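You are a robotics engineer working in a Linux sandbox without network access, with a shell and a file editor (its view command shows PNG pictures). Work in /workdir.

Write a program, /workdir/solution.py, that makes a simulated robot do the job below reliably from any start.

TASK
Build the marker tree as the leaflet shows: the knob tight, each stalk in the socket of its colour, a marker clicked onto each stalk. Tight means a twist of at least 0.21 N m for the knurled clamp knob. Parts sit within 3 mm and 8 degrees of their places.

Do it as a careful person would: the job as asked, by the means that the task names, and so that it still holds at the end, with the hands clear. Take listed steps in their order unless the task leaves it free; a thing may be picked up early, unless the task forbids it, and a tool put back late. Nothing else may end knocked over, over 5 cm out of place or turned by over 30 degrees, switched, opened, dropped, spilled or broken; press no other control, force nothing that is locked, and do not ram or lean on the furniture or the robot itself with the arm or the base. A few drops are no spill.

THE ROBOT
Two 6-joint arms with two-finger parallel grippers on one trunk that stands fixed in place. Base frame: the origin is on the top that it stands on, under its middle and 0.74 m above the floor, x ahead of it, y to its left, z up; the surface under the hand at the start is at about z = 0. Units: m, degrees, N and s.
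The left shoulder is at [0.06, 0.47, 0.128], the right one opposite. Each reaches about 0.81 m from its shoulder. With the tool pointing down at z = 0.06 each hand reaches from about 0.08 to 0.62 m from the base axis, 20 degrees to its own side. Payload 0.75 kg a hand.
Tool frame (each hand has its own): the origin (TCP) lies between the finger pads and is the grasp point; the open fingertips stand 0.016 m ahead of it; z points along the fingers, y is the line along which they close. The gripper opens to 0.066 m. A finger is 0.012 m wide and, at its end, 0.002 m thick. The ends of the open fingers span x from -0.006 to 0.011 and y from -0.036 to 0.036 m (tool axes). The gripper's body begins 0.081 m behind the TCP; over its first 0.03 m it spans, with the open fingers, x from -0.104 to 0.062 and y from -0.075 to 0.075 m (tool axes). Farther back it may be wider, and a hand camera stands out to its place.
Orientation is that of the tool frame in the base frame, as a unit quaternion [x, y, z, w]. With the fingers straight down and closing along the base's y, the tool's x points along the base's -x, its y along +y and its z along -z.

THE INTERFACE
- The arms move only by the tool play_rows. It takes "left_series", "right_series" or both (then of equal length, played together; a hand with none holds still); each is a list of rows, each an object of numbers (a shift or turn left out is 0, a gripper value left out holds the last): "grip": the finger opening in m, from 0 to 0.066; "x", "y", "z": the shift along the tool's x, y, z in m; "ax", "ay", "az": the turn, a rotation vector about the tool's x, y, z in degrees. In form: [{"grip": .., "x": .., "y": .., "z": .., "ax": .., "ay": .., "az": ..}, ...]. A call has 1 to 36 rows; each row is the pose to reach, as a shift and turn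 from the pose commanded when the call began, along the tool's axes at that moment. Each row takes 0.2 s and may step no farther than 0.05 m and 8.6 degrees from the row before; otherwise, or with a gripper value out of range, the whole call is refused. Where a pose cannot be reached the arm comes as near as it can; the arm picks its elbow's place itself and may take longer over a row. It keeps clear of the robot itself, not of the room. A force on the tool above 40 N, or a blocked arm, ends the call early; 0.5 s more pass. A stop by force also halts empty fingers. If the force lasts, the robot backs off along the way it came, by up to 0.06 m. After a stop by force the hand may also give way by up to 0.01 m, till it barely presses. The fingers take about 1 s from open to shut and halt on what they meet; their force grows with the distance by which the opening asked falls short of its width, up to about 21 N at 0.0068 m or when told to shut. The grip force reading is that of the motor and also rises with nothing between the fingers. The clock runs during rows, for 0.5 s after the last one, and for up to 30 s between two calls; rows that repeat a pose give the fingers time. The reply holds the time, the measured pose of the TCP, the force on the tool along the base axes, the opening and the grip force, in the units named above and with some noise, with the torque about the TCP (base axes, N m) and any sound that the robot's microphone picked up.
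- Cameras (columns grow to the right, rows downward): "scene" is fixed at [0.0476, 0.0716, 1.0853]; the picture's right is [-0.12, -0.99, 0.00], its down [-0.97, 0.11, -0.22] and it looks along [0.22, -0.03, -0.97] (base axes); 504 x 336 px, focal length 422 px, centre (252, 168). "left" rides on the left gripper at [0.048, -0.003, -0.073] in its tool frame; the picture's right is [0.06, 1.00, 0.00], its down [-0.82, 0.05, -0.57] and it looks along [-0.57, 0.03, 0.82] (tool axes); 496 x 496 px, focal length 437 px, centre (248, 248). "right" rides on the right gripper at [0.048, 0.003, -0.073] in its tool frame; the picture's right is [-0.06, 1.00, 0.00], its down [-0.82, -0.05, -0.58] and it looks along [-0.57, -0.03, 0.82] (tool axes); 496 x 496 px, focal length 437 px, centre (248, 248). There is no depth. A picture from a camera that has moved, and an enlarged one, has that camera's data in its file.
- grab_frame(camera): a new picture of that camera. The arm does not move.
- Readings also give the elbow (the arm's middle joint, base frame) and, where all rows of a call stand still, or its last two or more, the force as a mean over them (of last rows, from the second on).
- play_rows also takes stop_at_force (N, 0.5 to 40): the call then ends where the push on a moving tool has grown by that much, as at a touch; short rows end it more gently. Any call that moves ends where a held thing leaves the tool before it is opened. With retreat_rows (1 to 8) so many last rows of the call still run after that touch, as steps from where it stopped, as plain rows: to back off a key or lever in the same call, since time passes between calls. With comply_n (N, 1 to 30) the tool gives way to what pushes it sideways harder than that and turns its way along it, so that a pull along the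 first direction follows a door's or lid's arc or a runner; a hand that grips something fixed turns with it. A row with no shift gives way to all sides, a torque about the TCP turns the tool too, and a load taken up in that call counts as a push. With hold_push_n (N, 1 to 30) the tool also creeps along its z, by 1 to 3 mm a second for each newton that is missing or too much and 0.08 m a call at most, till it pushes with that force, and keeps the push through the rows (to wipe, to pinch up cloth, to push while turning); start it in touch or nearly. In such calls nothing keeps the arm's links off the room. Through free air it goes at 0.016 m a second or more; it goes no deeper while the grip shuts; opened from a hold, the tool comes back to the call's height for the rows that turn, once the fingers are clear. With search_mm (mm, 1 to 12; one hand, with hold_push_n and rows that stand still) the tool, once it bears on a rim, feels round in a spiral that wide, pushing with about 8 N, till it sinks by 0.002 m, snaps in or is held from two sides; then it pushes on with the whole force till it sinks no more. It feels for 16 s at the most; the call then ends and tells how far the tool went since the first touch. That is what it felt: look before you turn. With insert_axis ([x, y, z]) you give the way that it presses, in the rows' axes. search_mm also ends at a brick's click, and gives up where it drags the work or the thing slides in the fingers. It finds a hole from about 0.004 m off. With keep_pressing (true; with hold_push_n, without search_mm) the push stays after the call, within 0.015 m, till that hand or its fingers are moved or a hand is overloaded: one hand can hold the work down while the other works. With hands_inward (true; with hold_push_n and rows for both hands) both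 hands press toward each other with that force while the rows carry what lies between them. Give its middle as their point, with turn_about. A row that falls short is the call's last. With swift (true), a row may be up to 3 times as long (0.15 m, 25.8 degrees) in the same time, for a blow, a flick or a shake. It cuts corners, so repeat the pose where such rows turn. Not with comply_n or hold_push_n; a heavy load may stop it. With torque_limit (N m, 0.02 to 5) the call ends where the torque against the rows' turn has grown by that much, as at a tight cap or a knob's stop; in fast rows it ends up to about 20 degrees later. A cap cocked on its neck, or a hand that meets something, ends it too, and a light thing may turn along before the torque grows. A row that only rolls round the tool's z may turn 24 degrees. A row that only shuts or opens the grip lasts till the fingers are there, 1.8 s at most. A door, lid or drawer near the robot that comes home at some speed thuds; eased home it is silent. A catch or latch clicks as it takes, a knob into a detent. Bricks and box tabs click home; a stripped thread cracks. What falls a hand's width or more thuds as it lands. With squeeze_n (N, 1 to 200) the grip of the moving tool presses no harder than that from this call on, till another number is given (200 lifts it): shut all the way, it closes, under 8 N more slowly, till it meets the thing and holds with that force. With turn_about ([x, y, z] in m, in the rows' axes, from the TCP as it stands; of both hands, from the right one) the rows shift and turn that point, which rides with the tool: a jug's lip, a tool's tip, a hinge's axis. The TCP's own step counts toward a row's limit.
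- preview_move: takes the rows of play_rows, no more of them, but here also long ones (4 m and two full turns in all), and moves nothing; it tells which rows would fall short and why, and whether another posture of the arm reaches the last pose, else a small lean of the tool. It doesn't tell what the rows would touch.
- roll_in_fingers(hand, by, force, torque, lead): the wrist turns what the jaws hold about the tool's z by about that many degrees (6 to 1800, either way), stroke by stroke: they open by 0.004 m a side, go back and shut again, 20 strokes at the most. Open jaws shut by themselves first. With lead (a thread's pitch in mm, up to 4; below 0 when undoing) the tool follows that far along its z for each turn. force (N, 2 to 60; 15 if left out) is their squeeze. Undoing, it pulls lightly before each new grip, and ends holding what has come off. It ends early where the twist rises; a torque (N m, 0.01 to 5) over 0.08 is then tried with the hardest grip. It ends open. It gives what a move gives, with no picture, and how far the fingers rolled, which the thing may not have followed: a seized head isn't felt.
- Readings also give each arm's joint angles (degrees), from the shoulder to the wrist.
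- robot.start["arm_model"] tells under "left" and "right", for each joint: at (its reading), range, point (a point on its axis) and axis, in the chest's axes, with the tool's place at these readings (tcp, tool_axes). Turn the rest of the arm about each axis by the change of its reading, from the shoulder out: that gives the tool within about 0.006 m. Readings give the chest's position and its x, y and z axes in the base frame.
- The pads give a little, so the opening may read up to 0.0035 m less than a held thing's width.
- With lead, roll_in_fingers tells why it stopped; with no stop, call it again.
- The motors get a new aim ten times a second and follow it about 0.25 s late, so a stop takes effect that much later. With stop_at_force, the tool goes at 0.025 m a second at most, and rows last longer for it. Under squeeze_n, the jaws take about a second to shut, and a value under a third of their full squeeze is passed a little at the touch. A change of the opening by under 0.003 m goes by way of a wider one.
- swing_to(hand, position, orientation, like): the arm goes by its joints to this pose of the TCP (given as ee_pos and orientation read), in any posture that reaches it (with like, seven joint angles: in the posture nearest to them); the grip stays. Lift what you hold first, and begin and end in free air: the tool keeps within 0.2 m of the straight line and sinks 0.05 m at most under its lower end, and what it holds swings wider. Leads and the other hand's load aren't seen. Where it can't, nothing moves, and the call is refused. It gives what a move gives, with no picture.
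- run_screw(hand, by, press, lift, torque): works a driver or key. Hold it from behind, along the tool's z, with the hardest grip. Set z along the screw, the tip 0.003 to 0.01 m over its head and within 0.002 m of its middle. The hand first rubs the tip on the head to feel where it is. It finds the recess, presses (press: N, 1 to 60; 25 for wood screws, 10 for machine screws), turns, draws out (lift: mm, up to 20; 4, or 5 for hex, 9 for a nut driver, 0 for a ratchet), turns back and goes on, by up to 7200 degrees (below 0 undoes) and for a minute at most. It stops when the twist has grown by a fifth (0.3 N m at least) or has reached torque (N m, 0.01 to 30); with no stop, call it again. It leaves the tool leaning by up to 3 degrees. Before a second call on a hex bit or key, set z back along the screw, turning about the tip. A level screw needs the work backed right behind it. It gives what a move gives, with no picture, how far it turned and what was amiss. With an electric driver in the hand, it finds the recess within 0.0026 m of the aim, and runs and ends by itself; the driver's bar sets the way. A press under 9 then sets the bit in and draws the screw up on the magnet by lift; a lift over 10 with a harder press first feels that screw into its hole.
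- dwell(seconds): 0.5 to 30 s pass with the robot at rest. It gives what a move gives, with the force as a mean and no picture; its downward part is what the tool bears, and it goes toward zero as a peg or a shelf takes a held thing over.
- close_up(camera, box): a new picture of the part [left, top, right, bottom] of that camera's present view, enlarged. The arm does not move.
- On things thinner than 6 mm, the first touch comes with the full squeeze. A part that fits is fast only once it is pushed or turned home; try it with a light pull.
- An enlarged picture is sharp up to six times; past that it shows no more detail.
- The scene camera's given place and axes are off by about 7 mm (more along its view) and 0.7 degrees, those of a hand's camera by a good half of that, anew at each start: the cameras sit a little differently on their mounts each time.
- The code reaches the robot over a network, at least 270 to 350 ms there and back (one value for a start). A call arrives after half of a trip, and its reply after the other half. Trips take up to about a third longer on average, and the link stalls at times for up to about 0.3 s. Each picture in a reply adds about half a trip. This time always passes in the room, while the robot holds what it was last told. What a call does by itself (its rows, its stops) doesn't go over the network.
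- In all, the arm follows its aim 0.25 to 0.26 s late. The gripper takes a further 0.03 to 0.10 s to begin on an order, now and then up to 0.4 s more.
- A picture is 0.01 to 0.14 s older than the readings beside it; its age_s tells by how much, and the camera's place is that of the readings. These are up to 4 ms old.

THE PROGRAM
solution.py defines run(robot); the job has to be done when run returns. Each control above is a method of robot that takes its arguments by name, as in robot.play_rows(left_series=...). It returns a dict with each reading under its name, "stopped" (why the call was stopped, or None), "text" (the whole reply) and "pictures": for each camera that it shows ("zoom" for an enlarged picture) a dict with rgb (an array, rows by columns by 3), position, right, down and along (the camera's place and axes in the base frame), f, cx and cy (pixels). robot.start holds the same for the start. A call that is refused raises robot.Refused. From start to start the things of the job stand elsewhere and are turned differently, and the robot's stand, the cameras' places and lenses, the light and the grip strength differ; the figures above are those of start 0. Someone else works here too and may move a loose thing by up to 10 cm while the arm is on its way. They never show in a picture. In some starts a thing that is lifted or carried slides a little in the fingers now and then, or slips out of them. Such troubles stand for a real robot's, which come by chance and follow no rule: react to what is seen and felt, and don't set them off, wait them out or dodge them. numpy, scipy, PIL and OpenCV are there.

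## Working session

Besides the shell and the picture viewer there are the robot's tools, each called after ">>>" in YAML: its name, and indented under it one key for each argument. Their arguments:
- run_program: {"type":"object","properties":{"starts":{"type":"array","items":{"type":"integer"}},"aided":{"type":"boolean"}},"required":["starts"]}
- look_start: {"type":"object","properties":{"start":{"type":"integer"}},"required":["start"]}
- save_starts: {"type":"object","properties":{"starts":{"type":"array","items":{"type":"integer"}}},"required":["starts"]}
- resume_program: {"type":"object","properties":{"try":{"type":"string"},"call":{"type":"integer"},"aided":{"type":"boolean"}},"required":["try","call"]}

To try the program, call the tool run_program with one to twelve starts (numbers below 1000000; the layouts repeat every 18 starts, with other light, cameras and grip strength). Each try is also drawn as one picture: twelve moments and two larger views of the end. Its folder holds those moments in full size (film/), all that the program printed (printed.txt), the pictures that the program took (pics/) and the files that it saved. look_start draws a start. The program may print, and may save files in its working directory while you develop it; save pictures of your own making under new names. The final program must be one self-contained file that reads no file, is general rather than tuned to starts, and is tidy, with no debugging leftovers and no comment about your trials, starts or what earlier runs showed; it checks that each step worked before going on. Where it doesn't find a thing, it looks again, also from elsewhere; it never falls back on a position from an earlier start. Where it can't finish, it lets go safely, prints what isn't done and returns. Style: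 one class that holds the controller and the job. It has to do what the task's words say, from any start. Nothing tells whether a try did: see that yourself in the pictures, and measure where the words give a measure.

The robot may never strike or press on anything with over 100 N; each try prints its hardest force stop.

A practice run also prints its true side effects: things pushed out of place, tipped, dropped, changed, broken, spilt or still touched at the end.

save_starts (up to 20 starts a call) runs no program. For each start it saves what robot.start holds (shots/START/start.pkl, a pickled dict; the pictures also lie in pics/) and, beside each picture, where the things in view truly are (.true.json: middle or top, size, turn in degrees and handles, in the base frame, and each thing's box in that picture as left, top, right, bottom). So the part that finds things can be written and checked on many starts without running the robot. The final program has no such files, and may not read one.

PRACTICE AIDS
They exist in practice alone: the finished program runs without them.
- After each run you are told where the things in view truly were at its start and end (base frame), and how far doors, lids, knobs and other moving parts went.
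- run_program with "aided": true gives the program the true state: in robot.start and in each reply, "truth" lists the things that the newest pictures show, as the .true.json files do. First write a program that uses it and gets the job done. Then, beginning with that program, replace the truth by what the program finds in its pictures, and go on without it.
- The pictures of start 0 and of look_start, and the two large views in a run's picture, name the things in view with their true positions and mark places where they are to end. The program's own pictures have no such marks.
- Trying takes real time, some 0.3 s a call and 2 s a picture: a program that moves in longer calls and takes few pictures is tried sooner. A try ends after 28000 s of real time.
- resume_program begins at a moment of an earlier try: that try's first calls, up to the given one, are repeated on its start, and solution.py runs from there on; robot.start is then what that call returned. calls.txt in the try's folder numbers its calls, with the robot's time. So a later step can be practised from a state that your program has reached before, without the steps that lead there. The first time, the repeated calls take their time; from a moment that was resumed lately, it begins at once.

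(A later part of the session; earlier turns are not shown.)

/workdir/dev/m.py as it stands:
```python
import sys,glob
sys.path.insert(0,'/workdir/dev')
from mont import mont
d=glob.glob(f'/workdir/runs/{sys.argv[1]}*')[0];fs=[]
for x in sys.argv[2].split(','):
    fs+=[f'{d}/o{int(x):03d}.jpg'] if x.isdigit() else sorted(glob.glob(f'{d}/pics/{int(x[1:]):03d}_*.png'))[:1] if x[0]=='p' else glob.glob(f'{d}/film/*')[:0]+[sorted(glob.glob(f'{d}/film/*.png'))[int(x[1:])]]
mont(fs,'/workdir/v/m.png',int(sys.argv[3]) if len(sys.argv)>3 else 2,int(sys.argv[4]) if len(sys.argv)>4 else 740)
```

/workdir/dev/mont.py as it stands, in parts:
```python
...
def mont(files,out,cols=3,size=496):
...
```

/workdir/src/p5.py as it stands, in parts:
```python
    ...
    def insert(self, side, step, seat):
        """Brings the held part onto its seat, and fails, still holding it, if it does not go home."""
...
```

```bash
cd /workdir/runs; sed -n '/^\[322 /,/^\[386 /p' 020_start18/dev.txt | grep -vE "find .* False" | cut -c1-140 | awk 'NR<30 || NR>0' | grep -vE "see . (rack|second|third|fourth|first|knob|washer)" | head -90; cd ..; python3 dev/m.py 020_start18 326,375,377,379 2 700
```

```text
[322 t702 r845]   see r cross True sup 0.80 chi 3 [-0.7 -0.2 -0.2 -0.1  0.   0. ] [245.1 -60.6  50.6]
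[322 t702 r845]   see r cross True sup 0.92 chi 0 [-1.1  0.8 -0.   0.  -0.   1. ] [246.  -61.6  50.6]
[322 t702 r845]   see r blue True sup 0.94 chi 2 [-0.1 -0.8 -0.5 -1.  -0.  -0. ] [315.8 -76.6  55.4]
[322 t702 r845] SEAT blue [-0.1 -0.7 -0.6 -1.  -0.   0. ]
[322 t702 r845] STEP the green stalk in its socket
[322 t702 r845] MARK 322
[322 t702 r846] PLAN green right 6.6 tilt 25 [ 354.9 -250.2    6.6]
[324 t716 r856] move r 3 q [ 53.5  11.8  95.1 -20.2  87.1 118.3] err [ 0.    0.19  0.01 -0.4  -0.27  0.29] [ 1.7  0.1 -1. ]
[326 t717 r859]   see r green False sup 0.59 chi 3 [ 0. -0.  0. -0. -0. -0.] [ 354.9 -250.2    6.6]
[326 t717 r859]   see r green False sup 0.59 chi 1 [ 0. -0.  0. -0. -0. -0.] [ 354.9 -250.2    6.6]
[326 t717 r860] FAIL the green stalk is not where it was
[328 t724 r865] move r 5 q [ 55.8  12.1  86.8 -20.   95.5 117.6] err [-0.17 -0.05  0.18 -0.39 -0.35 -0.01] [ 2.2 -1.1 -0.3]
[328 t724 r865] STEP the green stalk in its socket
[328 t724 r865] MARK 328
[329 t729 r869] move r 3 q [-30. -28. 105.   0. 100.   0.] err [ 0.27  0.29  0.22 -0.03 -0.28  0.4 ] [ 1.5  0.2 -2.2]
[340 t743 r884] move l 3 q [ 63.9  -8.   84.2   1.1 106.8   2.3] err [ 0.64 -0.64  0.27 -0.16  0.32  0.53] [-4.1  2.1  2. ]
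[341 t743 r885]   see l foot True sup 0.96 chi 3 [ 2.1  1.2 -0.4  0.1 -0.1  0.1] [246.3 -61.2   1.2]
[341 t743 r885]   see l cross True sup 0.84 chi 10 [-0.1 -0.1 -0.1  0.2 -0.  -0.8] [246.6 -60.9  50.6]
[341 t743 r885]   see l yellow True sup 0.73 chi 2 [-0.  -0.3  0.   0.  -0.1 -0.1] [258.5  -9.7  55.5]
[341 t743 r886]   see l blue True sup 0.81 chi 4 [ 0.1  0.5  0.5  0.9 -0.   0. ] [316.8 -76.6  56. ]
[342 t748 r890] move l 3 q [ 46.  -36.7 106.5   0.9 113.7   4.3] err [ 0.96 -0.27  0.03 -0.19  0.13  0.53] [-2.2 -0.1  0.5]
[344 t752 r893] move l 3 q [ 91.9 -23.8  98.5   1.  108.7  10.3] err [ 0.07 -0.03  0.05  0.03 -0.15 -0.21] [-0.4 -0.3 -0.1]
[345 t752 r894]   see l cross True sup 1.00 chi 23 [-4.9 -4.8 -0.5 -0.2  0.2  0.4] [246.7 -61.   50.5]
[345 t752 r894]   see l red True sup 0.66 chi 2 [ 0.   0.   0.6 -0.1 -0.4 -0. ] [163.5 -41.9  55.3]
[346 t758 r898] move l 3 q [ 46.8  13.6  57.5   0.6 111.7   5.2] err [-0.15  0.18 -0.17 -0.06 -0.11 -0.04] [ 1.8 -0.1 -0.5]
[347 t758 r899]   see l foot True sup 0.62 chi 38 [ 4.8 -5.   3.3 -0.6 -0.3  0.3] [247.5 -60.7   1.1]
[348 t762 r902] move l 3 q [ 21.  -13.   89.3   1.2 106.4   0. ] err [ 0.23 -0.2   0.34 -0.   -0.19 -0.04] [-1.1 -0.8 -0.7]
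[350 t768 r906] move l 3 q [106.2 -37.  106.7   1.2 113.5 -14.9] err [ 0.26  0.12  0.02  0.06 -0.08  0.48] [-0.9 -0.3 -0.4]
[352 t775 r910] move l 3 q [  3.3   9.7  63.    1.1 110.1   2.1] err [-0.35 -0.64  0.86 -0.2  -0.36 -0.46] [-2.2  3.2  0.1]
[354 t779 r913] move l 3 q [-30. -28. 105.   0. 100.   0.] err [-0.19  0.07 -0.32  0.01  0.51 -0.2 ] [-1.1  0.2  1.4]
[355 t784 r916] move r 3 q [ 64.  -10.5  86.6   1.8 105.1   0.3] err [-0.15  0.09 -0.11  0.1  -0.26 -0.36] [1.  1.1 0.1]
[356 t784 r917]   see r right True sup 0.99 chi 0 [ 0.  0. -0.  0.  0. -0.] [ 188.5 -199.1  306.4]
[356 t784 r917]   see r foot True sup 0.91 chi 5 [ 1.2  0.9 -1.1 -0.  -0.1 -0.1] [247.5 -60.6   1.1]
[356 t784 r918]   see r cross True sup 0.77 chi 1 [ 0.  -0.  -0.1 -0.1  0.   0.1] [247.6 -60.9  50.4]
[356 t784 r918]   see r yellow True sup 0.74 chi 1 [ 0.  -0.   0.2  0.1  0.  -0. ] [259.7  -9.9  55.6]
[356 t784 r918]   see r blue True sup 0.80 chi 3 [ 0.1 -0.   0.1 -0.1  0.1 -0. ] [317.7 -77.2  55.7]
[357 t791 r923] move r 3 q [ 46.2 -39.6 108.8   1.7 111.9   2.4] err [-0.36 -0.21  0.34 -0.01  0.13 -0.23] [-0.5 -1.8 -1.1]
[358 t791 r924]   see r right True sup 0.97 chi 0 [-0.  0.  0.  0.  0.  0.] [ 154.1 -370.5  304.7]
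[358 t791 r924]   see r foot True sup 1.00 chi 2 [ 1.7 -0.2 -0.1 -0.  -0.1 -0.1] [247.6 -60.4   1.2]
[358 t791 r924]   see r cross True sup 0.73 chi 6 [ 0.  -0.1  0.5 -0.   0.1  0.1] [247.7 -60.7  50.5]
[358 t791 r925]   see r blue True sup 0.77 chi 3 [ 0.1  0.2 -0.2 -0.1  0.1 -0.1] [317.8 -76.9  55.8]
[359 t797 r929] move r 3 q [ 91.9 -26.3 100.6   1.7 106.7   8.3] err [ 0.06 -0.38  0.25  0.1  -0.03  0.15] [-0.5 -1.6  0.1]
[360 t797 r930]   see r right True sup 0.88 chi 0 [-0. -0. -0. -0.  0. -0.] [  49.7 -259.3  306.3]
[360 t797 r930]   see r foot True sup 0.76 chi 1 [ 0.2  0.2 -0.3 -0.1 -0.   0. ] [247.6 -60.4   1.2]
[360 t797 r931]   see r cross True sup 0.74 chi 5 [ 0.2 -0.4 -0.2  0.1  0.  -0. ] [247.6 -60.6  50.5]
[360 t797 r931]   see r red False sup 0.56 chi 4 [0. 0. 0. 0. 0. 0.] [164.6 -41.   55.2]
[360 t797 r931]   see r yellow True sup 0.69 chi 1 [ 0.   0.1  0.3 -0.   0.   0. ] [259.6  -9.5  55.8]
[361 t804 r935] move r 3 q [ 47.1  12.5  58.6   1.7 110.2   3.5] err [-0.07 -0.02 -0.07 -0.    0.13 -0.02] [ 0.1 -0.6  0.5]
[362 t804 r936]   see r right True sup 0.99 chi 0 [ 0.  0. -0. -0.  0. -0.] [ 334.8 -168.7  306.4]
[362 t804 r936]   see r foot True sup 0.73 chi 2 [ 0.1 -1.5 -0.4 -0.1 -0.   0. ] [247.4 -60.4   1.2]
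[362 t804 r936]   see r cross True sup 0.66 chi 4 [ 0.1  0.1  0.1 -0.1  0.1  0.3] [247.5 -60.7  50.5]
[362 t804 r936]   see r blue True sup 0.81 chi 3 [-0.1  0.2 -0.5  0.2  0.1  0. ] [317.7 -76.9  55.8]
[363 t810 r942] move r 3 q [ 21.4 -15.1  91.3   1.6 105.1  -2.4] err [-0.27  0.3  -0.17  0.1  -0.04 -0.37] [ 1.7 -0.3 -0.5]
[364 t810 r943]   see r right True sup 0.97 chi 0 [ 0. -0. -0. -0.  0. -0.] [ 315.2 -368.2  305.6]
[364 t810 r944]   find r green True [ 356.  -250.4    5.9] tilt 0 sup 0.77
[364 t810 r945] PLAN green right 6.6 tilt 25 [ 356.  -250.4    5.9]
[365 t818 r949] move r 1 q [ 16.9  -5.6 117.7  28.9  63.8 -88.1] err [ 0.21 -0.    0.22  0.26 -0.08  0.12] [-1.5  1.5 -0.8]
[367 t819 r951]   see r green True sup 0.72 chi 1 [-0.1  0.3  0.2 -0.1 -0.1  0. ] [ 356.  -250.4    6. ]
[367 t819 r951]   see r green True sup 0.72 chi 1 [-0.1  0.1  0.3 -0.2 -0.1  0.1] [ 355.7 -249.8    6. ]
[368 t823 r955] move r 1 q [ 21.9   1.8 122.4  32.4  51.  -90.5] err [-0.43  0.17 -0.16  0.28  0.14 -0.31] [ 1.8 -1.2  0.1]
[369 t823 r956]   see r green True sup 0.86 chi 2 [-0.3  0.6 -0.4 -0.  -0.   0. ] [ 356.  -250.3    5.9]
[370 t826 r957] move r 3 q [ 23.8   5.3 123.3  34.4  46.6 -91.8] err [-0.32 -0.32  0.16  0.32 -0.03 -0.39] [ 0.7 -1.1  1.6]
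[371 t826 r958]   see r green True sup 0.85 chi 3 [-0.2  0.4  0.3  0.   0.   0. ] [ 356.  -250.3    5.9]
[371 t826 r959]   see r green True sup 0.85 chi 0 [-0.2  0.7  0.2  0.1  0.  -0. ] [ 355.8 -249.6    5.9]
[372 t829 r961] steer [-0.4  2.4 -5.8 -0.3  0.3  0.1] -> [ 0.8  0.4  1.   0.2 -0.   0.1]
[373 t831 r963] GRASP open 13.4 [-0.5 -1.6 -1.4  0.1 -0.4 -0.2]
[374 t834 r965] move r 6 q [ 24.5   2.6 121.4  31.7  50.3 -87.5] err [ 0.01 -0.12  0.02  0.37 -0.04 -0.1 ] [0.  0.9 1.1]
[375 t834 r966]   see r green True sup 0.85 chi 0 [ 0.3  0.5  0.   0.8 -0.5  0. ] [ 354.8 -248.4   35.2]
[375 t834 r966]   see r green True sup 0.85 chi 0 [ 0.3  0.5  0.   0.8 -0.5  0. ] [ 354.8 -248.4   35.2]
[376 t838 r970] move r 1 q [ 59.4  -5.9 115.   11.4  49.6 -26.1] err [ 0.09 -0.25 -0.12 -0.03  0.18 -0.  ] [-0.6  0.2  2.2]
[377 t838 r971]   see r green True sup 0.85 chi 3 [-0.  -0.  -0.   0.1  0.1  0. ] [ 233.5 -118.   113.5]
[377 t838 r971]   see r green True sup 0.85 chi 0 [-0.3 -1.6  0.2 -1.1  0.3  0. ] [ 232.9 -119.5  113.7]
[377 t838 r972]   see r cross True sup 0.63 chi 5 [ 0.5  0.6  1.4 -0.1 -0.1  0. ] [247.6 -60.8  50.6]
[377 t838 r972]   see r cross True sup 0.62 chi 4 [ 0.5  0.6  1.5 -0.2 -0.   0.1] [246.9 -61.6  50.6]
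[377 t838 r972]   see r foot True sup 0.78 chi 2 [ 0.  -0.1 -0.2 -0.2  0.  -0. ] [247.5 -60.5   1.2]
[377 t838 r973]   see r red True sup 0.82 chi 13 [-0.1  0.1  0.6 -0.2 -0.2  0. ] [164.5 -41.3  55.8]
[377 t838 r973]   see r yellow True sup 0.76 chi 23 [-0.1 -0.2 -0.1  0.3 -0.1 -0.1] [259.7  -9.8  55.8]
[377 t838 r973]   see r blue True sup 0.90 chi 5 [-0.2  0.1  0.  -0.  -0.1  0. ] [317.9 -76.9  55.9]
[378 t842 r976] move r 3 q [ 59.3  -4.4 118.1  12.3  45.3 -27.3] err [ 0.01 -0.2  -0.05 -0.27 -0.13  0.12] [0.9 0.2 1.7]
[379 t842 r978]   see r green True sup 0.86 chi 1 [ 0. -0. -0.  0.  0.  0.] [ 235.2 -118.7   88.5]
[379 t842 r979]   see r cross False sup 0.59 chi 1 [-0. -0.  0. -0.  0. -0.] [247.7 -60.9  50.6]
[379 t842 r980]   see r cross False sup 0.58 chi 1 [-0. -0.  0. -0.  0. -0.] [247.7 -60.9  50.6]
[379 t842 r980]   see r foot True sup 0.81 chi 1 [-0.2 -0.1 -0.  -0.   0.   0. ] [247.6 -60.6   1.2]
[379 t842 r980] FAIL the cross is not where it was
[380 t848 r985] move r 4 q [ 59.3  -7.2 112.7  10.9  52.8 -25.4] err [-0.07  0.01  0.22 -0.02  0.02  0.1 ] [-0.1 -1.1 -1.5]
[380 t848 r985] STEP the green stalk in its socket
[380 t848 r985] MARK 380
[381 t850 r987] move r 1 q [ 59.3  -6.2 115.   11.4  50.  -26.1] err [ 0.    0.26 -0.27  0.13 -0.03 -0.09] [0.5 1.5 0.1]
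[382 t850 r988]   see r green True sup 0.86 chi 1 [-0. -0. -0.  0.  0.  0.] [ 234.5 -117.7  111.4]
[382 t850 r988]   see r cross True sup 0.64 chi 1 [-0.1  0.2  0.2 -0.  -0.   0. ] [247.7 -60.9  50.6]
```

View /workdir/v/m.png

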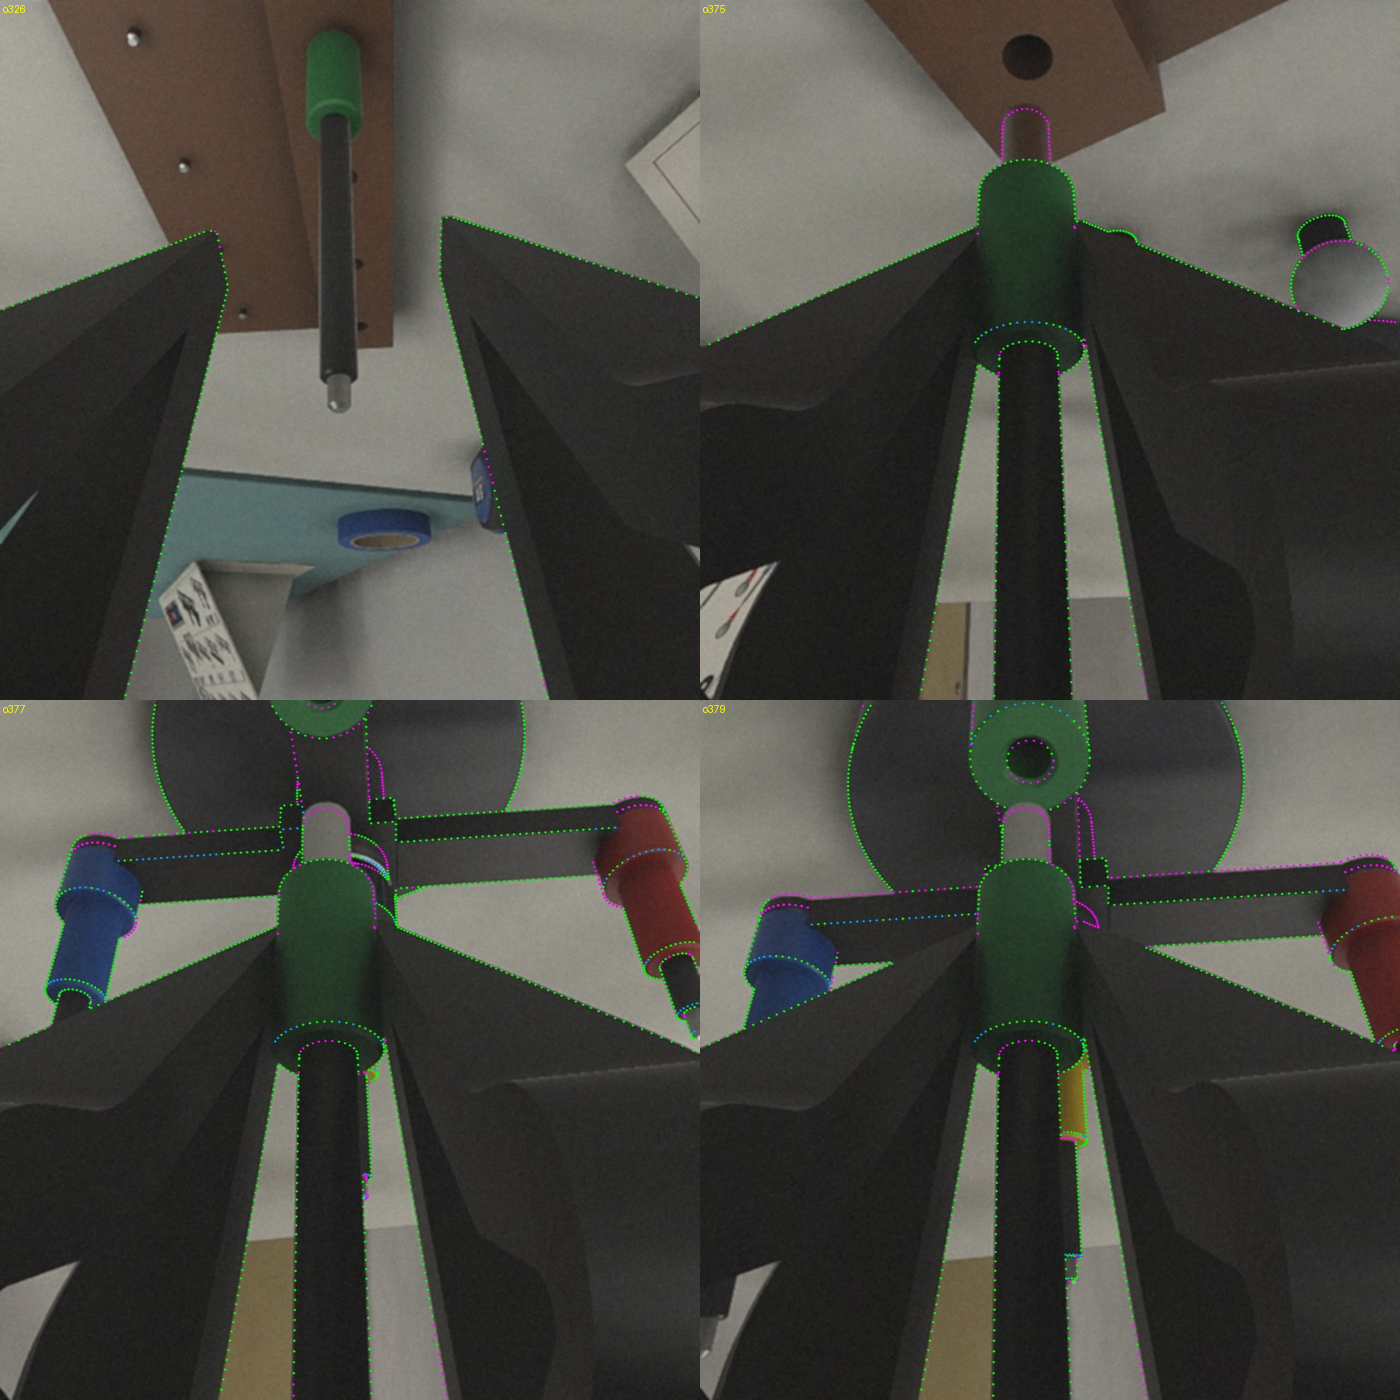

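```bash
cd /workdir/runs; for s in 2 21; do echo == $s; grep -E "STEP|FAIL|PLAN|SEAT" 020_start$s/dev.txt | cut -c1-120 | awk '!/STEP/' | uniq -f3; done; cd ..;python3 dev/m.py 020_start19 474,476,478,479 4 500
```

```text
== 2
[35 t102 r179] PLAN cross left 35.9 tilt 0 [177.9 225.7   0. ]
[67 t196 r252] SEAT cross [ 0.4  0.1 -0.2 -0.   0.1  0.3]
[67 t196 r253] PLAN washer left 5.7 tilt 0 [372.7 288.5  -0.4]
[92 t241 r304] FAIL the washer has to be taken anew
[94 t246 r308] PLAN washer left 5.0 tilt 0 [320.8 259.4  -0.1]
[121 t287 r353] FAIL the washer has to be taken anew
[123 t292 r358] PLAN washer left 5.1 tilt 0 [261.4 158.9  -0. ]
[148 t331 r402] FAIL the washer has to be taken anew
[150 t336 r406] PLAN washer left 5.0 tilt 0 [262.5 157.4  -0. ]
[176 t376 r457] FAIL the washer has to be taken anew
[178 t382 r462] PLAN washer left 5.3 tilt 0 [261.2 159.4  -0. ]
[207 t429 r524] SEAT washer [ 0.1  0.2  0.3 -0.4 -1.2  0. ]
[207 t429 r524] PLAN knob left 2.4 tilt 0 [438.6 107.   -0. ]
[236 t489 r612] SEAT knob [ 0.6  0.4  6.5  1.3 -1.1 -0. ]
[236 t489 r612] PLAN knob left 2.1 tilt 0 [198.7 -24.4  75.7]
[286 t623 r749] SEAT knob [-0.3  0.1  0.5 -0.5  1.  -0. ]
[286 t623 r749] PLAN red right 2.3 tilt 0 [ 268.7 -302.2    6.4]
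[316 t682 r813] SEAT red [0.1 0.1 0.7 0.  0.3 0. ]
[316 t682 r814] PLAN yellow right 3.3 tilt 0 [ 282.3 -251.4    6.3]
[345 t741 r880] SEAT yellow [ 0.1  0.   0.2  0.   0.2 -0. ]
[345 t741 r881] PLAN blue right 3.6 tilt 0 [ 255.1 -352.5    6.1]
[374 t792 r934] SEAT blue [ 0.1 -0.1  0.5  0.1  0.2 -0. ]
[374 t792 r935] PLAN green right 6.2 tilt 25 [ 295.5 -201.     6.3]
[407 t854 r1013] SEAT green [ 0.1 -0.4  0.2 -0.4 -0.1  0. ]
[407 t854 r1015] PLAN third marker right 1.4 tilt 15 [ 464.  -103.3   -0.3]
[434 t909 r1074] SEAT third marker [-0.1 -0.2 -0.1 -0.6  0.4 -0. ]
[434 t909 r1076] PLAN second marker left 1.6 tilt 15 [334.6  -7.8   0.1]
[462 t972 r1144] SEAT second marker [-0.1  0.2  0.2  0.1  0.1  0. ]
[462 t972 r1145] PLAN first marker right 1.8 tilt 15 [ 390.4 -408.4   -0.2]
[499 t1034 r1220] SEAT first marker [-0.5  0.6  1.7 -0.  -0.2  0. ]
[499 t1034 r1221] PLAN fourth marker right 4.2 tilt 35 [ 226.7 -124.8   -0.3]
[502 t1045 r1234] FAIL the fourth marker is not where it was
[506 t1059 r1263] FAIL no hand can bring the fourth marker to its seat
== 21
[35 t110 r174] PLAN cross left 33.4 tilt 0 [394.1 223.1  -0.1]
[66 t190 r235] SEAT cross [-0.1 -0.  -0.3  0.6  0.  -0. ]
[66 t190 r236] PLAN washer right 4.2 tilt 0 [ 393.8 -210.9   -0.4]
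[92 t241 r287] FAIL the washer has to be taken anew
[94 t246 r290] PLAN washer right 4.5 tilt 0 [441.5 -99.5   0. ]
[118 t282 r332] FAIL the washer has to be taken anew
[120 t287 r336] PLAN washer right 4.8 tilt 0 [440.9 -99.8  -0.1]
[144 t324 r376] FAIL the washer has to be taken anew
[146 t329 r380] PLAN washer right 5.2 tilt 0 [ 361.1 -121.8   -0.1]
[171 t367 r424] FAIL the washer has to be taken anew
[173 t372 r428] PLAN washer right 5.1 tilt 0 [441.2 -98.4  -0. ]
[205 t422 r491] SEAT washer [ 0.2  0.8  0.2  0.9 -0.7 -0. ]
[205 t422 r492] PLAN knob right 2.3 tilt 0 [347.9 -19.   -0.4]
[235 t475 r560] SEAT knob [ 0.2  0.   6.8 -0.5 -0.9  0. ]
[235 t475 r560] PLAN knob right 2.1 tilt 0 [190.  -19.2  76.3]
[300 t631 r723] SEAT knob [-0.1  0.1  0.8  0.1 -0.1 -0. ]
[300 t631 r724] PLAN red right 2.3 tilt 0 [ 212.3 -316.6    5.8]
[334 t694 r801] SEAT red [-0.3  0.1 -1.5 -0.7 -0.8 -0. ]
[334 t694 r801] PLAN yellow right 3.3 tilt 0 [ 205.3 -264.4    5.7]
[368 t756 r864] SEAT yellow [ 0.2 -0.2 -1.1 -0.6  0.7 -0. ]
[368 t756 r865] PLAN blue right 5.0 tilt 15 [ 217.9 -368.6    6.3]
[399 t814 r930] SEAT blue [ 0.1 -0.4 -0.7 -1.8 -0.2  0. ]
[399 t814 r931] PLAN green right 6.2 tilt 25 [ 198.3 -212.8    6.1]
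[430 t874 r1009] SEAT green [ 0.2  0.1 -1.1 -2.1  0.  -0. ]
[430 t874 r1012] PLAN second marker right 2.5 tilt 15 [ 469.9 -336.     0. ]
[453 t920 r1057] SEAT second marker [-0.7  0.   1.3 -0.3 -0.3 -0. ]
[453 t920 r1058] PLAN third marker right 1.8 tilt 15 [ 293.5 -180.3    0. ]
[458 t934 r1073] FAIL the third marker is not where it was
[460 t942 r1078] PLAN first marker right 1.8 tilt 15 [ 356.3 -312.5   -0. ]
[483 t980 r1121] SEAT first marker [ 0.1 -0.8  1.6  0.7  0.3 -0. ]
[483 t980 r1121] PLAN fourth marker right 1.8 tilt 15 [ 282.5 -326.4    0.2]
[507 t1023 r1175] SEAT fourth marker [ 0.1 -0.7  1.7  0.7 -0.3 -0. ]
[539 t1116 r1287] PLAN third marker right 1.9 tilt 15 [ 293.7 -274.1   -0.1]
[566 t1167 r1344] SEAT third marker [-0.1 -0.3  0.9  0.9  0.5 -0. ]Traceback (most recent call last):
  File "/workdir/dev/m.py", line 7, in <module>
    mont(fs,'/workdir/v/m.png',int(sys.argv[3]) if len(sys.argv)>3 else 2,int(sys.argv[4]) if len(sys.argv)>4 else 740)
    ~~~~^^^^^^^^^^^^^^^^^^^^^^^^^^^^^^^^^^^^^^^^^^^^^^^^^^^^^^^^^^^^^^^^^^^^^^^^^^^^^^^^^^^^^^^^^^^^^^^^^^^^^^^^^^^^^^^
  File "/workdir/dev/mont.py", line 7, in mont
    im=Image.open(f).convert('RGB') if isinstance(f,str) else Image.fromarray(f)
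       ~~~~~~~~~~^^^
    fp = builtins.open(filename, "rb")
FileNotFoundError: [Errno 2] No such file or directory: '/workdir/runs/020_start19/o474.jpg'
```

```bash
cd /workdir/runs; sed -n '/^\[470 /,/^\[481 /p' 020_start19/dev.txt | cut -c1-140 | grep -vE "see . (rack|second|fourth|first|knob|washer|red|yellow|blue|foot|cross)"; sed -n '/^\[533 /,/^\[541 /p' 020_start18/dev.txt | cut -c1-140 | grep -vE "see . (rack|third|fourth|first|knob|washer|red|yellow|blue|foot|cross)"
```

```text
[470 t1010 r1172] advance -5.0 [-1.5  0.  -5. ] [4.7, 10.1, 2.8]
[471 t1012 r1175] advance -3.5 [-0.1 -0.2 -0.4] [4.2, 7.0, 3.3]
[472 t1013 r1179] play_rows  heard: snap
[472 t1013 r1179] advance -3.5 [ 1.6 -0.5 -0.6] [3.0, 9.3, 4.2]
[472 t1013 r1179] LOWERED [ 0.6 -0.4  0.9  0.8  0.3 -0.5] open 23.2 [3.0, 9.3, 4.2]
[474 t1018 r1184] move r 5 q [67.5 21.1 58.6 -8.8 86.1 32.2] err [-0.19 -0.09  0.43  0.05 -0.4  -0.44] [ 1.4 -0.6 -1.5]
[475 t1018 r1185]   see r green False sup 0.56 chi 1 [ 0.  0.  0.  0. -0. -0.] [294.   -7.2  55.9]
[475 t1018 r1185]   see r green False sup 0.41 chi 2 [ 0.  0.  0.  0. -0. -0.] [294.   -7.2  55.9]
[476 t1022 r1188] move r 1 q [66.1  3.5 77.8 -4.  77.5  3.5] err [-0.03  0.11  0.06 -0.14 -0.24  0.  ] [ 1.   0.6 -0.9]
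[477 t1022 r1190]   see r right True sup 0.98 chi 0 [ 0. -0. -0. -0.  0. -0.] [259.1 -69.5 281. ]
[477 t1022 r1191]   see r green False sup 0.34 chi 2 [-0.  0.  0.  0.  0. -0.] [293.9  -7.2  55.9]
[477 t1022 r1192]   see r green False sup 0.60 chi 3 [-0.  0. -0.  0. -0.  0.] [293.9  -7.2  55.9]
[477 t1022 r1192]   see r green False sup 0.58 chi 0 [-0.  0. -0.  0. -0.  0.] [293.9  -7.2  55.9]
[478 t1029 r1197] move r 1 q [ 49.9  21.5  52.3  16.7  98.1 -68.4] err [-0.11 -0.24  0.4   0.26  0.09 -0.18] [-1.  -1.3 -0. ]
[479 t1029 r1199]   see r right True sup 0.97 chi 0 [-0.  0. -0. -0.  0. -0.] [328.7 -73.  281.7]
[479 t1029 r1201]   see r green False sup 0.30 chi 2 [ 0.  0.  0.  0.  0. -0.] [293.8  -7.2  55.9]
[479 t1029 r1202]   see r green False sup 0.50 chi 1 [-0.  0.  0. -0. -0.  0.] [293.7  -7.3  55.8]
[479 t1029 r1203]   see r green False sup 0.53 chi 0 [-0.  0.  0. -0. -0.  0.] [293.7  -7.3  55.8]
[479 t1029 r1203] SEAT third marker None
[479 t1029 r1203] FAIL the third marker is not on its seat
[481 t1037 r1208] move r 5 q [ 47.9  25.3  37.1  18.3 109.4 -66.2] err [ 0.02 -0.6   0.66  0.29 -0.25 -0.11] [-2.2 -0.6  2. ]
[533 t1167 r1386]   see r second marker True sup 0.92 chi 0 [ 0. -0.  0. -0.  0.  0.] [ 235.6 -119.8  188.6]
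[533 t1167 r1386]   see r green True sup 0.80 chi 4 [ 0.4 -0.3  0.5 -0.  -0.1 -0. ] [ 234.  -120.1   56.6]
[533 t1167 r1386]   see r green True sup 0.68 chi 3 [ 0.4 -0.3  0.5 -0.  -0.1  0.1] [ 234.2 -120.3   56.5]
[534 t1170 r1390] steer [-1.3 -1.  -1.4 -0.2  0.3 -0. ] -> [ 0.5  0.2  1.3  0.2 -0.1  0. ]
[534 t1170 r1390] LINED [-0.5 -0.3  7.7 -0.2  0.1 -0. ] open 23.0
[535 t1172 r1392] advance -5.0 [-0.1  0.1 -4.2] [1.4, 0.8, 2.2]
[536 t1173 r1395] advance -3.5 [ 0.1  0.5 -2.6] [0.7, 1.7, 3.4]
[537 t1174 r1398] play_rows  heard: snap
[537 t1174 r1398] advance -3.5 [ 0.7  0.8 -1.1] [2.3, 2.6, 9.1]
[537 t1174 r1398] LOWERED [ 0.3  1.4 -0.2  0.4 -0.1  0.1] open 23.0 [2.3, 2.6, 9.1]
[539 t1178 r1401] move r 5 q [65.6 -5.8 94.4 -2.8 78.3 14.7] err [-0.21 -0.05  0.18 -0.04 -0.09 -0.16] [ 1.2 -1.  -0.7]
[540 t1178 r1402]   see r green False sup 0.54 chi 3 [ 0.  0.  0. -0. -0. -0.] [ 234.  -120.1   56.6]
[540 t1178 r1402]   see r green True sup 1.00 chi 1 [-0.8 -5.6  0.  -0.  -0.  -1.4] [ 229.6 -123.7   56.6]
[540 t1178 r1403]   see r second marker True sup 0.84 chi 24 [-2.3  0.   0.8 -0.4 -7.1  0.4] [ 231.3 -122.4  179. ]
[540 t1178 r1403] SEAT second marker [-1.3 -0.   0.9 -0.5 -7.   0.1]
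[540 t1178 r1403] FAIL the second marker sits too high or askew
[542 t1184 r1405] move r 5 q [66.  -7.2 87.6 -3.  86.5 14.5] err [-0.14 -0.13  0.08 -0.13 -0.13 -0.08] [ 1.2 -0.7  0.4]
[542 t1184 r1405] STEP a marker on the green stalk
[542 t1184 r1405] MARK 542
[542 t1184 r1406] PLAN second marker right 1.4 tilt 15 [ 231.3 -122.4  179. ]
[543 t1187 r1407] move r 1 q [64.3 -0.2 75.6 -0.1 98.1 14.1] err [ 0.07  0.16  0.05 -0.06  0.03 -0.09] [-0.1  0.4 -1.3]
[545 t1188 r1409]   see r second marker True sup 0.93 chi 4 [-0.9  0.6  0.3  0.5  2.7 -0. ] [ 232. -122.  179.]
[545 t1188 r1411]   see r green True sup 0.85 chi 7 [ 0.2  0.2  0.3  0.1 -0.  -0.5] [ 232.6 -121.1   57.1]
[546 t1192 r1413] move r 1 q [65.1 -3.9 94.1 -2.1 78.8 14.8] err [-0.21  0.14 -0.11  0.11 -0.11 -0.09] [ 1.3  0.4 -0.2]
[547 t1192 r1414]   see r second marker True sup 0.92 chi 2 [-0.7 -0.2  0.1 -0.5  0.5  0.1] [ 232.4 -121.3  178.7]
[547 t1192 r1415]   see r green False sup 0.50 chi 1 [ 0.  0. -0.  0. -0.  0.] [ 232.8 -120.8   57.2]
[548 t1196 r1418] move r 3 q [64.5 -3.1 97.9 -1.5 73.4 13.6] err [ 0.12 -0.05  0.15 -0.22 -0.11 -0.15] [-0.2 -0.2 -0.4]
[549 t1196 r1419]   see r second marker True sup 0.92 chi 1 [-0.2 -0.  -0.2  0.  -0.  -0. ] [ 232.5 -121.3  178.3]
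[549 t1196 r1420]   see r green False sup 0.49 chi 1 [ 0.  0.  0. -0.  0. -0.] [ 232.8 -120.8   57.2]
[550 t1200 r1422] steer [ 0.8  1.  -4.3  0.   0.2 -0.8] -> [ 0.5  0.6  0.1  1.  -0.4 -0.3]
[551 t1202 r1425] GRASP open 23.0 [ 0.2  0.1 -0.2 -0.2 -1.   0.2]
[552 t1205 r1429] move r 6 q [64.5 -2.4 92.6 -1.5 79.  13.6] err [-0.02 -0.12  0.17 -0.08 -0.05 -0.19] [ 0.1 -0.8 -0.2]
[553 t1205 r1430]   see r second marker True sup 0.98 chi 1 [-1.5  0.2  0.2  0.3  1.4  0. ] [ 234.1 -120.7  206.4]
[554 t1208 r1432] move r 1 q [64.9 -2.7 88.3 -2.1 83.3 13.8] err [ 0.03  0.07  0.3  -0.03 -0.21 -0.01] [-0.1  0.  -2.1]
[555 t1208 r1433]   see r second marker True sup 0.97 chi 0 [-0.1 -0.   0.  -0.   0.2  0. ] [ 233.  -121.5  228.7]
[555 t1208 r1434]   see r green False sup 0.35 chi 4 [ 0.  0.  0. -0. -0. -0.] [ 232.8 -120.8   57.2]
[555 t1208 r1434]   see r green False sup 0.30 chi 0 [ 0.  0.  0. -0. -0. -0.] [ 232.8 -120.8   57.2]
[555 t1208 r1434] FAIL the green stalk is not where it was
[556 t1212 r1437] move r 4 q [64.9 -1.5 79.6 -2.  91.  13.3] err [ 0.03 -0.16  0.29 -0.05 -0.19 -0.15] [-0.2 -0.4 -0.5]
[556 t1212 r1437] STEP a marker on the green stalk
[556 t1212 r1437] MARK 556
[557 t1214 r1439] move r 1 q [64.9 -2.6 88.2 -2.  83.6 13.8] err [ 0.04 -0.37  0.47  0.06  0.04 -0.07] [-1.4 -2.  -0.3]
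[558 t1214 r1440]   see r second marker True sup 0.97 chi 0 [-0.  0. -0. -0.  0.  0.] [ 231.8 -123.1  230.5]
[558 t1214 r1440]   see r green False sup 0.39 chi 2 [-0. -0. -0. -0.  0. -0.] [ 232.8 -120.8   57.2]
[558 t1214 r1440]   see r green False sup 0.43 chi 0 [-0. -0. -0. -0.  0. -0.] [ 232.8 -120.8   57.2]
[558 t1214 r1441] FAIL the green stalk is not where it was
[559 t1218 r1444] move r 4 q [64.9 -1.7 79.5 -2.  91.5 13.2] err [-0.03 -0.06  0.13 -0.01 -0.08  0.02] [ 0.1 -0.3 -0.3]
[559 t1218 r1444] STEP a marker on the green stalk
[559 t1218 r1444] MARK 559
[560 t1219 r1445] move r 1 q [64.9 -2.5 88.1 -2.  83.6 13.8] err [ 0.06  0.09 -0.09 -0.15 -0.16  0.12] [0.6 0.8 0. ]
[561 t1219 r1446]   see r second marker True sup 0.96 chi 0 [-0.  0.  0. -0.  0.  0.] [ 233.4 -120.6  230.5]
[561 t1219 r1446]   see r green False sup 0.34 chi 2 [ 0.  0.  0.  0. -0. -0.] [ 232.8 -120.8   57.2]
[561 t1219 r1447]   see r green False sup 0.31 chi 0 [ 0.  0.  0.  0. -0. -0.] [ 232.8 -120.8   57.2]
[561 t1219 r1447] FAIL the green stalk is not where it was
[562 t1223 r1449] move r 4 q [64.9 -1.3 79.  -2.2 91.4 13.4] err [-0.01  0.26 -0.36 -0.03  0.17  0.03] [0.6 0.9 0.3]
[562 t1223 r1449] STEP a marker on the green stalk
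[562 t1223 r1449] MARK 562
[563 t1226 r1451] move r 1 q [64.9 -2.5 88.1 -2.  83.7 13.8] err [ 0.09 -0.29  0.11 -0.1   0.07  0.33] [-0.8 -1.   1.2]
[564 t1226 r1452]   see r second marker True sup 0.97 chi 0 [ 0. -0. -0. -0. -0.  0.] [ 232.1 -122.2  231.8]
[564 t1226 r1453]   see r green False sup 0.21 chi 2 [-0. -0.  0. -0.  0.  0.] [ 232.8 -120.9   57.2]
[564 t1226 r1453]   see r green False sup 0.31 chi 1 [-0. -0.  0. -0.  0.  0.] [ 232.8 -120.9   57.2]
[564 t1226 r1453] FAIL the green stalk is not where it was
[565 t1230 r1456] move r 4 q [65.  -1.6 79.1 -2.  91.6 13.5] err [-0.02 -0.04  0.16 -0.04  0.01 -0.04] [ 0.1 -0.6 -0.7]
[565 t1230 r1456] STEP a marker on the green stalk
[565 t1230 r1456] MARK 565
[566 t1232 r1457] move r 1 q [64.9 -2.5 88.1 -2.  83.6 13.8] err [-0.09 -0.05  0.07 -0.08 -0.1   0.02] [ 0.8 -0.4 -0. ]
[567 t1232 r1459]   see r second marker True sup 0.95 chi 0 [-0.  0. -0.  0.  0.  0.] [ 233.7 -121.8  230.7]
[567 t1232 r1459]   see r green False sup 0.33 chi 7 [-0.  0.  0.  0.  0. -0.] [ 232.8 -120.8   57.2]
[567 t1232 r1459]   see r green False sup 0.37 chi 0 [-0.  0.  0.  0.  0. -0.] [ 232.8 -120.8   57.2]
[567 t1232 r1459] FAIL the green stalk is not where it was
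[568 t1236 r1462] move r 4 q [64.8 -1.4 79.1 -2.1 91.5 13.2] err [-0.02 -0.29  0.65 -0.03 -0.12  0.06] [-0.6 -1.9 -1.7]
[568 t1236 r1462] STEP a marker on the green stalk
[568 t1236 r1462] MARK 568
[569 t1238 r1464] move r 1 q [64.9 -2.5 88.1 -2.  83.6 13.8] err [ 0.33 -0.11  0.07 -0.18 -0.13  0.21] [-1.4  0.7  0.4]
[570 t1238 r1465]   see r second marker True sup 0.97 chi 0 [-0. -0. -0. -0.  0.  0.] [ 231.5 -120.8  231.1]
[570 t1238 r1465]   see r green False sup 0.24 chi 5 [-0. -0.  0.  0.  0.  0.] [ 232.8 -120.8   57.2]
[570 t1238 r1466]   see r green False sup 0.30 chi 1 [-0. -0.  0.  0.  0.  0.] [ 232.8 -120.8   57.2]
[570 t1238 r1466] FAIL the green stalk is not where it was
[571 t1242 r1469] move r 4 q [65.2 -1.5 79.1 -2.1 91.4 13.5] err [-0.04 -0.2   0.39  0.01 -0.39  0.01] [ 0.2 -0.2 -0.7]
[571 t1242 r1469] STEP a marker on the green stalk
[571 t1242 r1469] MARK 571
[572 t1244 r1470] move r 1 q [64.9 -2.5 88.1 -2.  83.7 13.8] err [-0.02  0.23 -0.08  0.02 -0.12 -0.08] [ 0.5  1.  -0.9]
[573 t1244 r1471]   see r second marker True sup 0.96 chi 0 [-0.  0. -0.  0.  0.  0.] [ 233.2 -120.4  229.6]
[573 t1244 r1472]   see r green False sup 0.36 chi 1 [-0. -0.  0.  0. -0. -0.] [ 232.8 -120.8   57.2]
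[573 t1244 r1472]   see r green False sup 0.31 chi 0 [-0. -0.  0.  0. -0. -0.] [ 232.8 -120.8   57.2]
[573 t1244 r1472] FAIL the green stalk is not where it was
[574 t1248 r1475] move r 4 q [64.9 -1.2 79.  -2.  91.5 13.1] err [-0.01  0.16 -0.24 -0.08  0.09 -0.05] [0.6 0.5 0.2]
[574 t1248 r1475] STEP a marker on the green stalk
[574 t1248 r1475] MARK 574
[575 t1251 r1477] move r 1 q [64.9 -2.5 88.1 -2.  83.7 13.8] err [ 0.03  0.09 -0.38 -0.08  0.04 -0.18] [0.6 1.1 1.7]
[576 t1251 r1478]   see r second marker True sup 0.96 chi 0 [-0. -0. -0. -0.  0.  0.] [ 233.5 -120.4  232.2]
[576 t1251 r1478]   see r green False sup 0.34 chi 1 [ 0.  0.  0. -0.  0. -0.] [ 232.8 -120.8   57.2]
[576 t1251 r1479]   see r green False sup 0.30 chi 0 [ 0.  0.  0. -0.  0. -0.] [ 232.8 -120.8   57.2]
[576 t1251 r1479] FAIL the green stalk is not where it was
[577 t1255 r1482] move r 4 q [64.9 -1.2 78.6 -2.  91.7 13.1] err [ 0.   -0.02  0.22 -0.08 -0.22  0.08] [ 0.3  0.1 -1. ]
[577 t1255 r1482] STEP a marker on the green stalk
[577 t1255 r1482] MARK 577
[578 t1257 r1484] move r 1 q [64.9 -2.5 88.1 -2.  83.7 13.8] err [ 0.04  0.04  0.08  0.03 -0.08 -0.18] [-0.3  0.3 -0.7]
[579 t1257 r1485]   see r second marker True sup 0.97 chi 0 [-0.  0. -0.  0. -0. -0.] [ 232.5 -121.3  229.8]
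[579 t1257 r1485]   see r green False sup 0.31 chi 3 [ 0. -0.  0.  0. -0. -0.] [ 232.8 -120.8   57.2]
[579 t1257 r1486]   see r green False sup 0.34 chi 1 [ 0. -0.  0.  0. -0. -0.] [ 232.8 -120.8   57.2]
[579 t1257 r1486] FAIL the green stalk is not where it was
[580 t1263 r1492] move r 1 q [ 51.7 -36.9 154.1  -4.2  52.6  21.1] err [-0.32  0.39 -0.35  0.1  -0.05 -0.39] [1.6 1.  0.7]
[581 t1263 r1493]   see r second marker False sup 0.04 chi 0 [ 0. -0.  0. -0. -0.  0.] [ 182.1 -339.4   45.8]
[581 t1263 r1493]   see r second marker True sup 0.92 chi 11 [-1.8 -0.1 10.5  0.1 17.6  0.2] [ 183.6 -338.4   56.3]
[582 t1266 r1496] move r 4 q [ 44.6 -16.1 148.7   3.6  53.5   9.8] err [ 0.36 -0.27 -0.16  0.08  0.03 -0.01] [0.  1.9 1.4]
[583 t1266 r1497]   see r second marker True sup 0.89 chi 3 [-0.1  0.  -0.3 -0.  -0.1 -0. ] [ 180.3 -338.3   14.8]
[584 t1268 r1498] steer [-0.3 -1.7 -6.5 -0.2  0.1 -0.3] -> [ 0.2 -0.8 -1.5  0.1 -0.2 -0.3]
[585 t1270 r1499] steer [ 0.2 -0.8 -3.7  0.1 -0.2 -0.3] -> [-0.1 -0.3  0.2  0.1 -0.2 -0.3]
[586 t1270 r1500]   see r second marker True sup 0.85 chi 1 [-0.   0.  -0.1 -0.  -0.1 -0. ] [ 180.3 -339.7    5.8]
[586 t1270 r1500] LINED [ 0.3  0.3  5.8 -0.1  0.3  0.2] open 19.9
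[587 t1272 r1502] advance -3.817305397420057 [-0.7 -0.8 -3.3] [0.0, 2.1, 3.2]
[588 t1273 r1503] advance -3.5 [-0.2 -0.2 -3.2] [-1.1, 1.3, 11.5]
[589 t1274 r1504] advance -3.5 [-0.   0.1 -0.1] [-3.7, -2.4, 27.0]
[590 t1275 r1505] play_rows stopped in row 2 (right hand): the force on the tool passed its limit at 41 N (the readings are from after the s
[591 t1277 r1506] play_rows  stops so far: 1, the hardest at 41 N
[592 t1278 r1507] swing_to  stops so far: 1, the hardest at 41 N
[593 t1281 r1509] play_rows  stops so far: 1, the hardest at 41 N
[593 t1281 r1509] move r 5 q [ 44.2 -20.5 144.9   3.8  61.7   9.5] err [ 0.01 -0.4   0.   -0.01  0.04  0.39] [0.2 0.2 1.2]
[594 t1284 r1511] play_rows  stops so far: 1, the hardest at 41 N
[594 t1284 r1511] move r 1 q [-30. -28. 105.   0. 100.   0.] err [ 0.69 -0.19  0.18 -0.31 -0.12  0.5 ] [ 0.3  1.6 -0.2]
[594 t1284 r1511] left offsets [ 0.7 -1.9  1.6 -1.1 -2.6  2.1] sag [ 0.    0.13 -0.18 -0.2   0.53  0.  ] cam [ 2.4  1.5  6.5  0.1  0.3 -0.4]
[594 t1284 r1511] right offsets [ 0.6  0.6 -0.2 -1.7 -1.1  4.2] sag [ 0.   -0.04 -0.1   0.41  0.62  0.  ] cam [ 3.7  0.8  2.1 -0.2 -0.6 -0.1
[594 t1284 r1511] foot:[246.8 -61.4   1.2] cross:[246.9 -61.6  50.7] washer:[247.4 -61.4  60.8] knob:[246.6 -61.9  69.9] leaflet:[490.  -53.
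```

```bash
cd /workdir; python3 - <<'P'
import sys
sys.path.insert(0,'dev')
from mont import mont
r='runs/020_start'
mont([r+'19/o475.jpg',r+'19/o477.jpg',r+'19/o479.jpg',r+'18/o540.jpg',r+'18/o547.jpg',r+'18/o555.jpg'],'v/m.png',3,560)
P
sed -n '/^\[499 /,/^\[507 /p' runs/020_start2/dev.txt | cut -c1-140 | grep -vE "see . (rack|second|third|first|knob|washer|red|yellow|blue)"| head -30; sed -n '/^\[453 /,/^\[460 /p' runs/020_start21/dev.txt | cut -c1-140 | tail -12
```

```text
[499 t1034 r1220] SEAT first marker [-0.5  0.6  1.7 -0.  -0.2  0. ]
[499 t1034 r1220] STEP a marker on the green stalk
[499 t1034 r1220] MARK 499
[499 t1034 r1221] PLAN fourth marker right 4.2 tilt 35 [ 226.7 -124.8   -0.3]
[500 t1044 r1228] move r 3 q [  41.3   22.5   88.6   29.4   91.4 -135.1] err [-0.08 -0.07  0.33  0.48  0.1  -0.21] [-1.7 -0.3  0.1]
[502 t1045 r1231]   see r fourth marker False sup 0.00 chi 0 [0. 0. 0. 0. 0. 0.] [ 226.7 -124.8   -0.3]
[502 t1045 r1231]   see r fourth marker False sup 0.00 chi 0 [0. 0. 0. 0. 0. 0.] [ 226.7 -124.8   -0.3]
[502 t1045 r1234]   find r fourth marker False
[502 t1045 r1234] FAIL the fourth marker is not where it was
[504 t1054 r1239] move r 5 q [  38.5   22.9   80.5   29.2   99.4 -133.8] err [-0.03  0.2  -0.12  0.75  0.28 -0.14] [-1.2  1.5  0.7]
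[504 t1054 r1239] STEP a marker on the green stalk
[504 t1054 r1239] MARK 504
[505 t1059 r1242] move r 1 q [ 65.5 -10.6 105.3   0.8  86.8  -0.3] err [-0.03 -0.2   0.11  0.31 -0.2   0.11] [-0.8  0.4  0.5]
[506 t1059 r1244]   see r right True sup 1.00 chi 0 [-0.  0.  0. -0.  0. -0.] [ 181.7 -191.7  208.2]
[506 t1059 r1244]   see r foot True sup 0.77 chi 4 [ 1.4  1.  -0.5 -0.  -0.1 -0.1] [198.2 -22.3   0.9]
[506 t1059 r1244]   see r cross True sup 0.88 chi 1 [ 0.1 -0.1 -0.   0.1  0.   0.1] [198.3 -22.7  50.2]
[506 t1059 r1245]   see r green True sup 1.00 chi 7 [ 0.  -0.3  0.1 -0.2  0.1 -0. ] [257.1 -30.   55.4]
[506 t1059 r1249]   find r fourth marker True [109.2 -84.2   6.7] tilt 73 sup 0.85
[506 t1059 r1263] FAIL no hand can bring the fourth marker to its seat
[508 t1082 r1274] move r 5 q [ 65.4 -10.9  96.8   0.8  95.3  -0.2] err [ 0.01  0.23 -0.35 -0.13  0.26  0.03] [0.6 0.5 0.6]
[508 t1082 r1274] STEP a marker on the green stalk
[508 t1082 r1274] MARK 508
[508 t1082 r1287] FAIL no hand can bring the fourth marker to its seat
[510 t1096 r1293] move r 5 q [ 65.4  -9.5  86.6   0.7 104.2  -0.2] err [-0.09  0.09 -0.13  0.08  0.1   0.03] [0.3 0.1 0.2]
[510 t1096 r1293] STEP a marker on the green stalk
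[510 t1096 r1293] MARK 510
[510 t1096 r1306] FAIL no hand can bring the fourth marker to its seat
[512 t1112 r1313] move r 5 q [ 65.2  -6.8  74.5   0.8 113.6  -0.2] err [-0.   -0.15  0.29  0.03  0.03  0.03] [-0.5 -1.  -0.6]
[512 t1112 r1313] STEP a marker on the green stalk
[512 t1112 r1313] MARK 512
[453 t920 r1057] SEAT second marker [-0.7  0.   1.3 -0.3 -0.3 -0. ]
[453 t920 r1057] STEP a marker on the yellow stalk
[453 t920 r1057] MARK 453
[453 t920 r1058] PLAN third marker right 1.8 tilt 15 [ 293.5 -180.3    0. ]
[454 t929 r1065] move r 4 q [ 44.2  -4.1 116.7   8.9  57.2 -55.1] err [-0.21  0.51 -0.3   0.25 -0.13 -0.3 ] [ 2.   1.  -1.3]
[456 t931 r1067]   see r third marker True sup 0.85 chi 1 [-0.6  0.2  0.3  0.   0.   0. ] [ 293.5 -180.2    0. ]
[457 t934 r1069] move r 1 q [ 46.5   4.4 121.   10.9  44.4 -56.6] err [-0.   -0.03 -0.3  -0.04  0.01  0.21] [1.4 1.3 1.7]
[458 t934 r1070]   see r third marker False sup 0.00 chi 0 [ 0.  0.  0.  0. -0. -0.] [ 293.5 -180.2    0. ]
[458 t934 r1071]   see r third marker False sup 0.00 chi 0 [ 0.  0.  0.  0. -0. -0.] [ 293.5 -180.2    0. ]
[458 t934 r1073]   find r third marker False
[458 t934 r1073] FAIL the third marker is not where it was
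[460 t942 r1078] move r 5 q [ 45.   -1.5 118.4   9.8  52.5 -55.5] err [ 0.04 -0.3   0.21  0.08 -0.09  0.14] [-0.9 -0.3  0.8]
```

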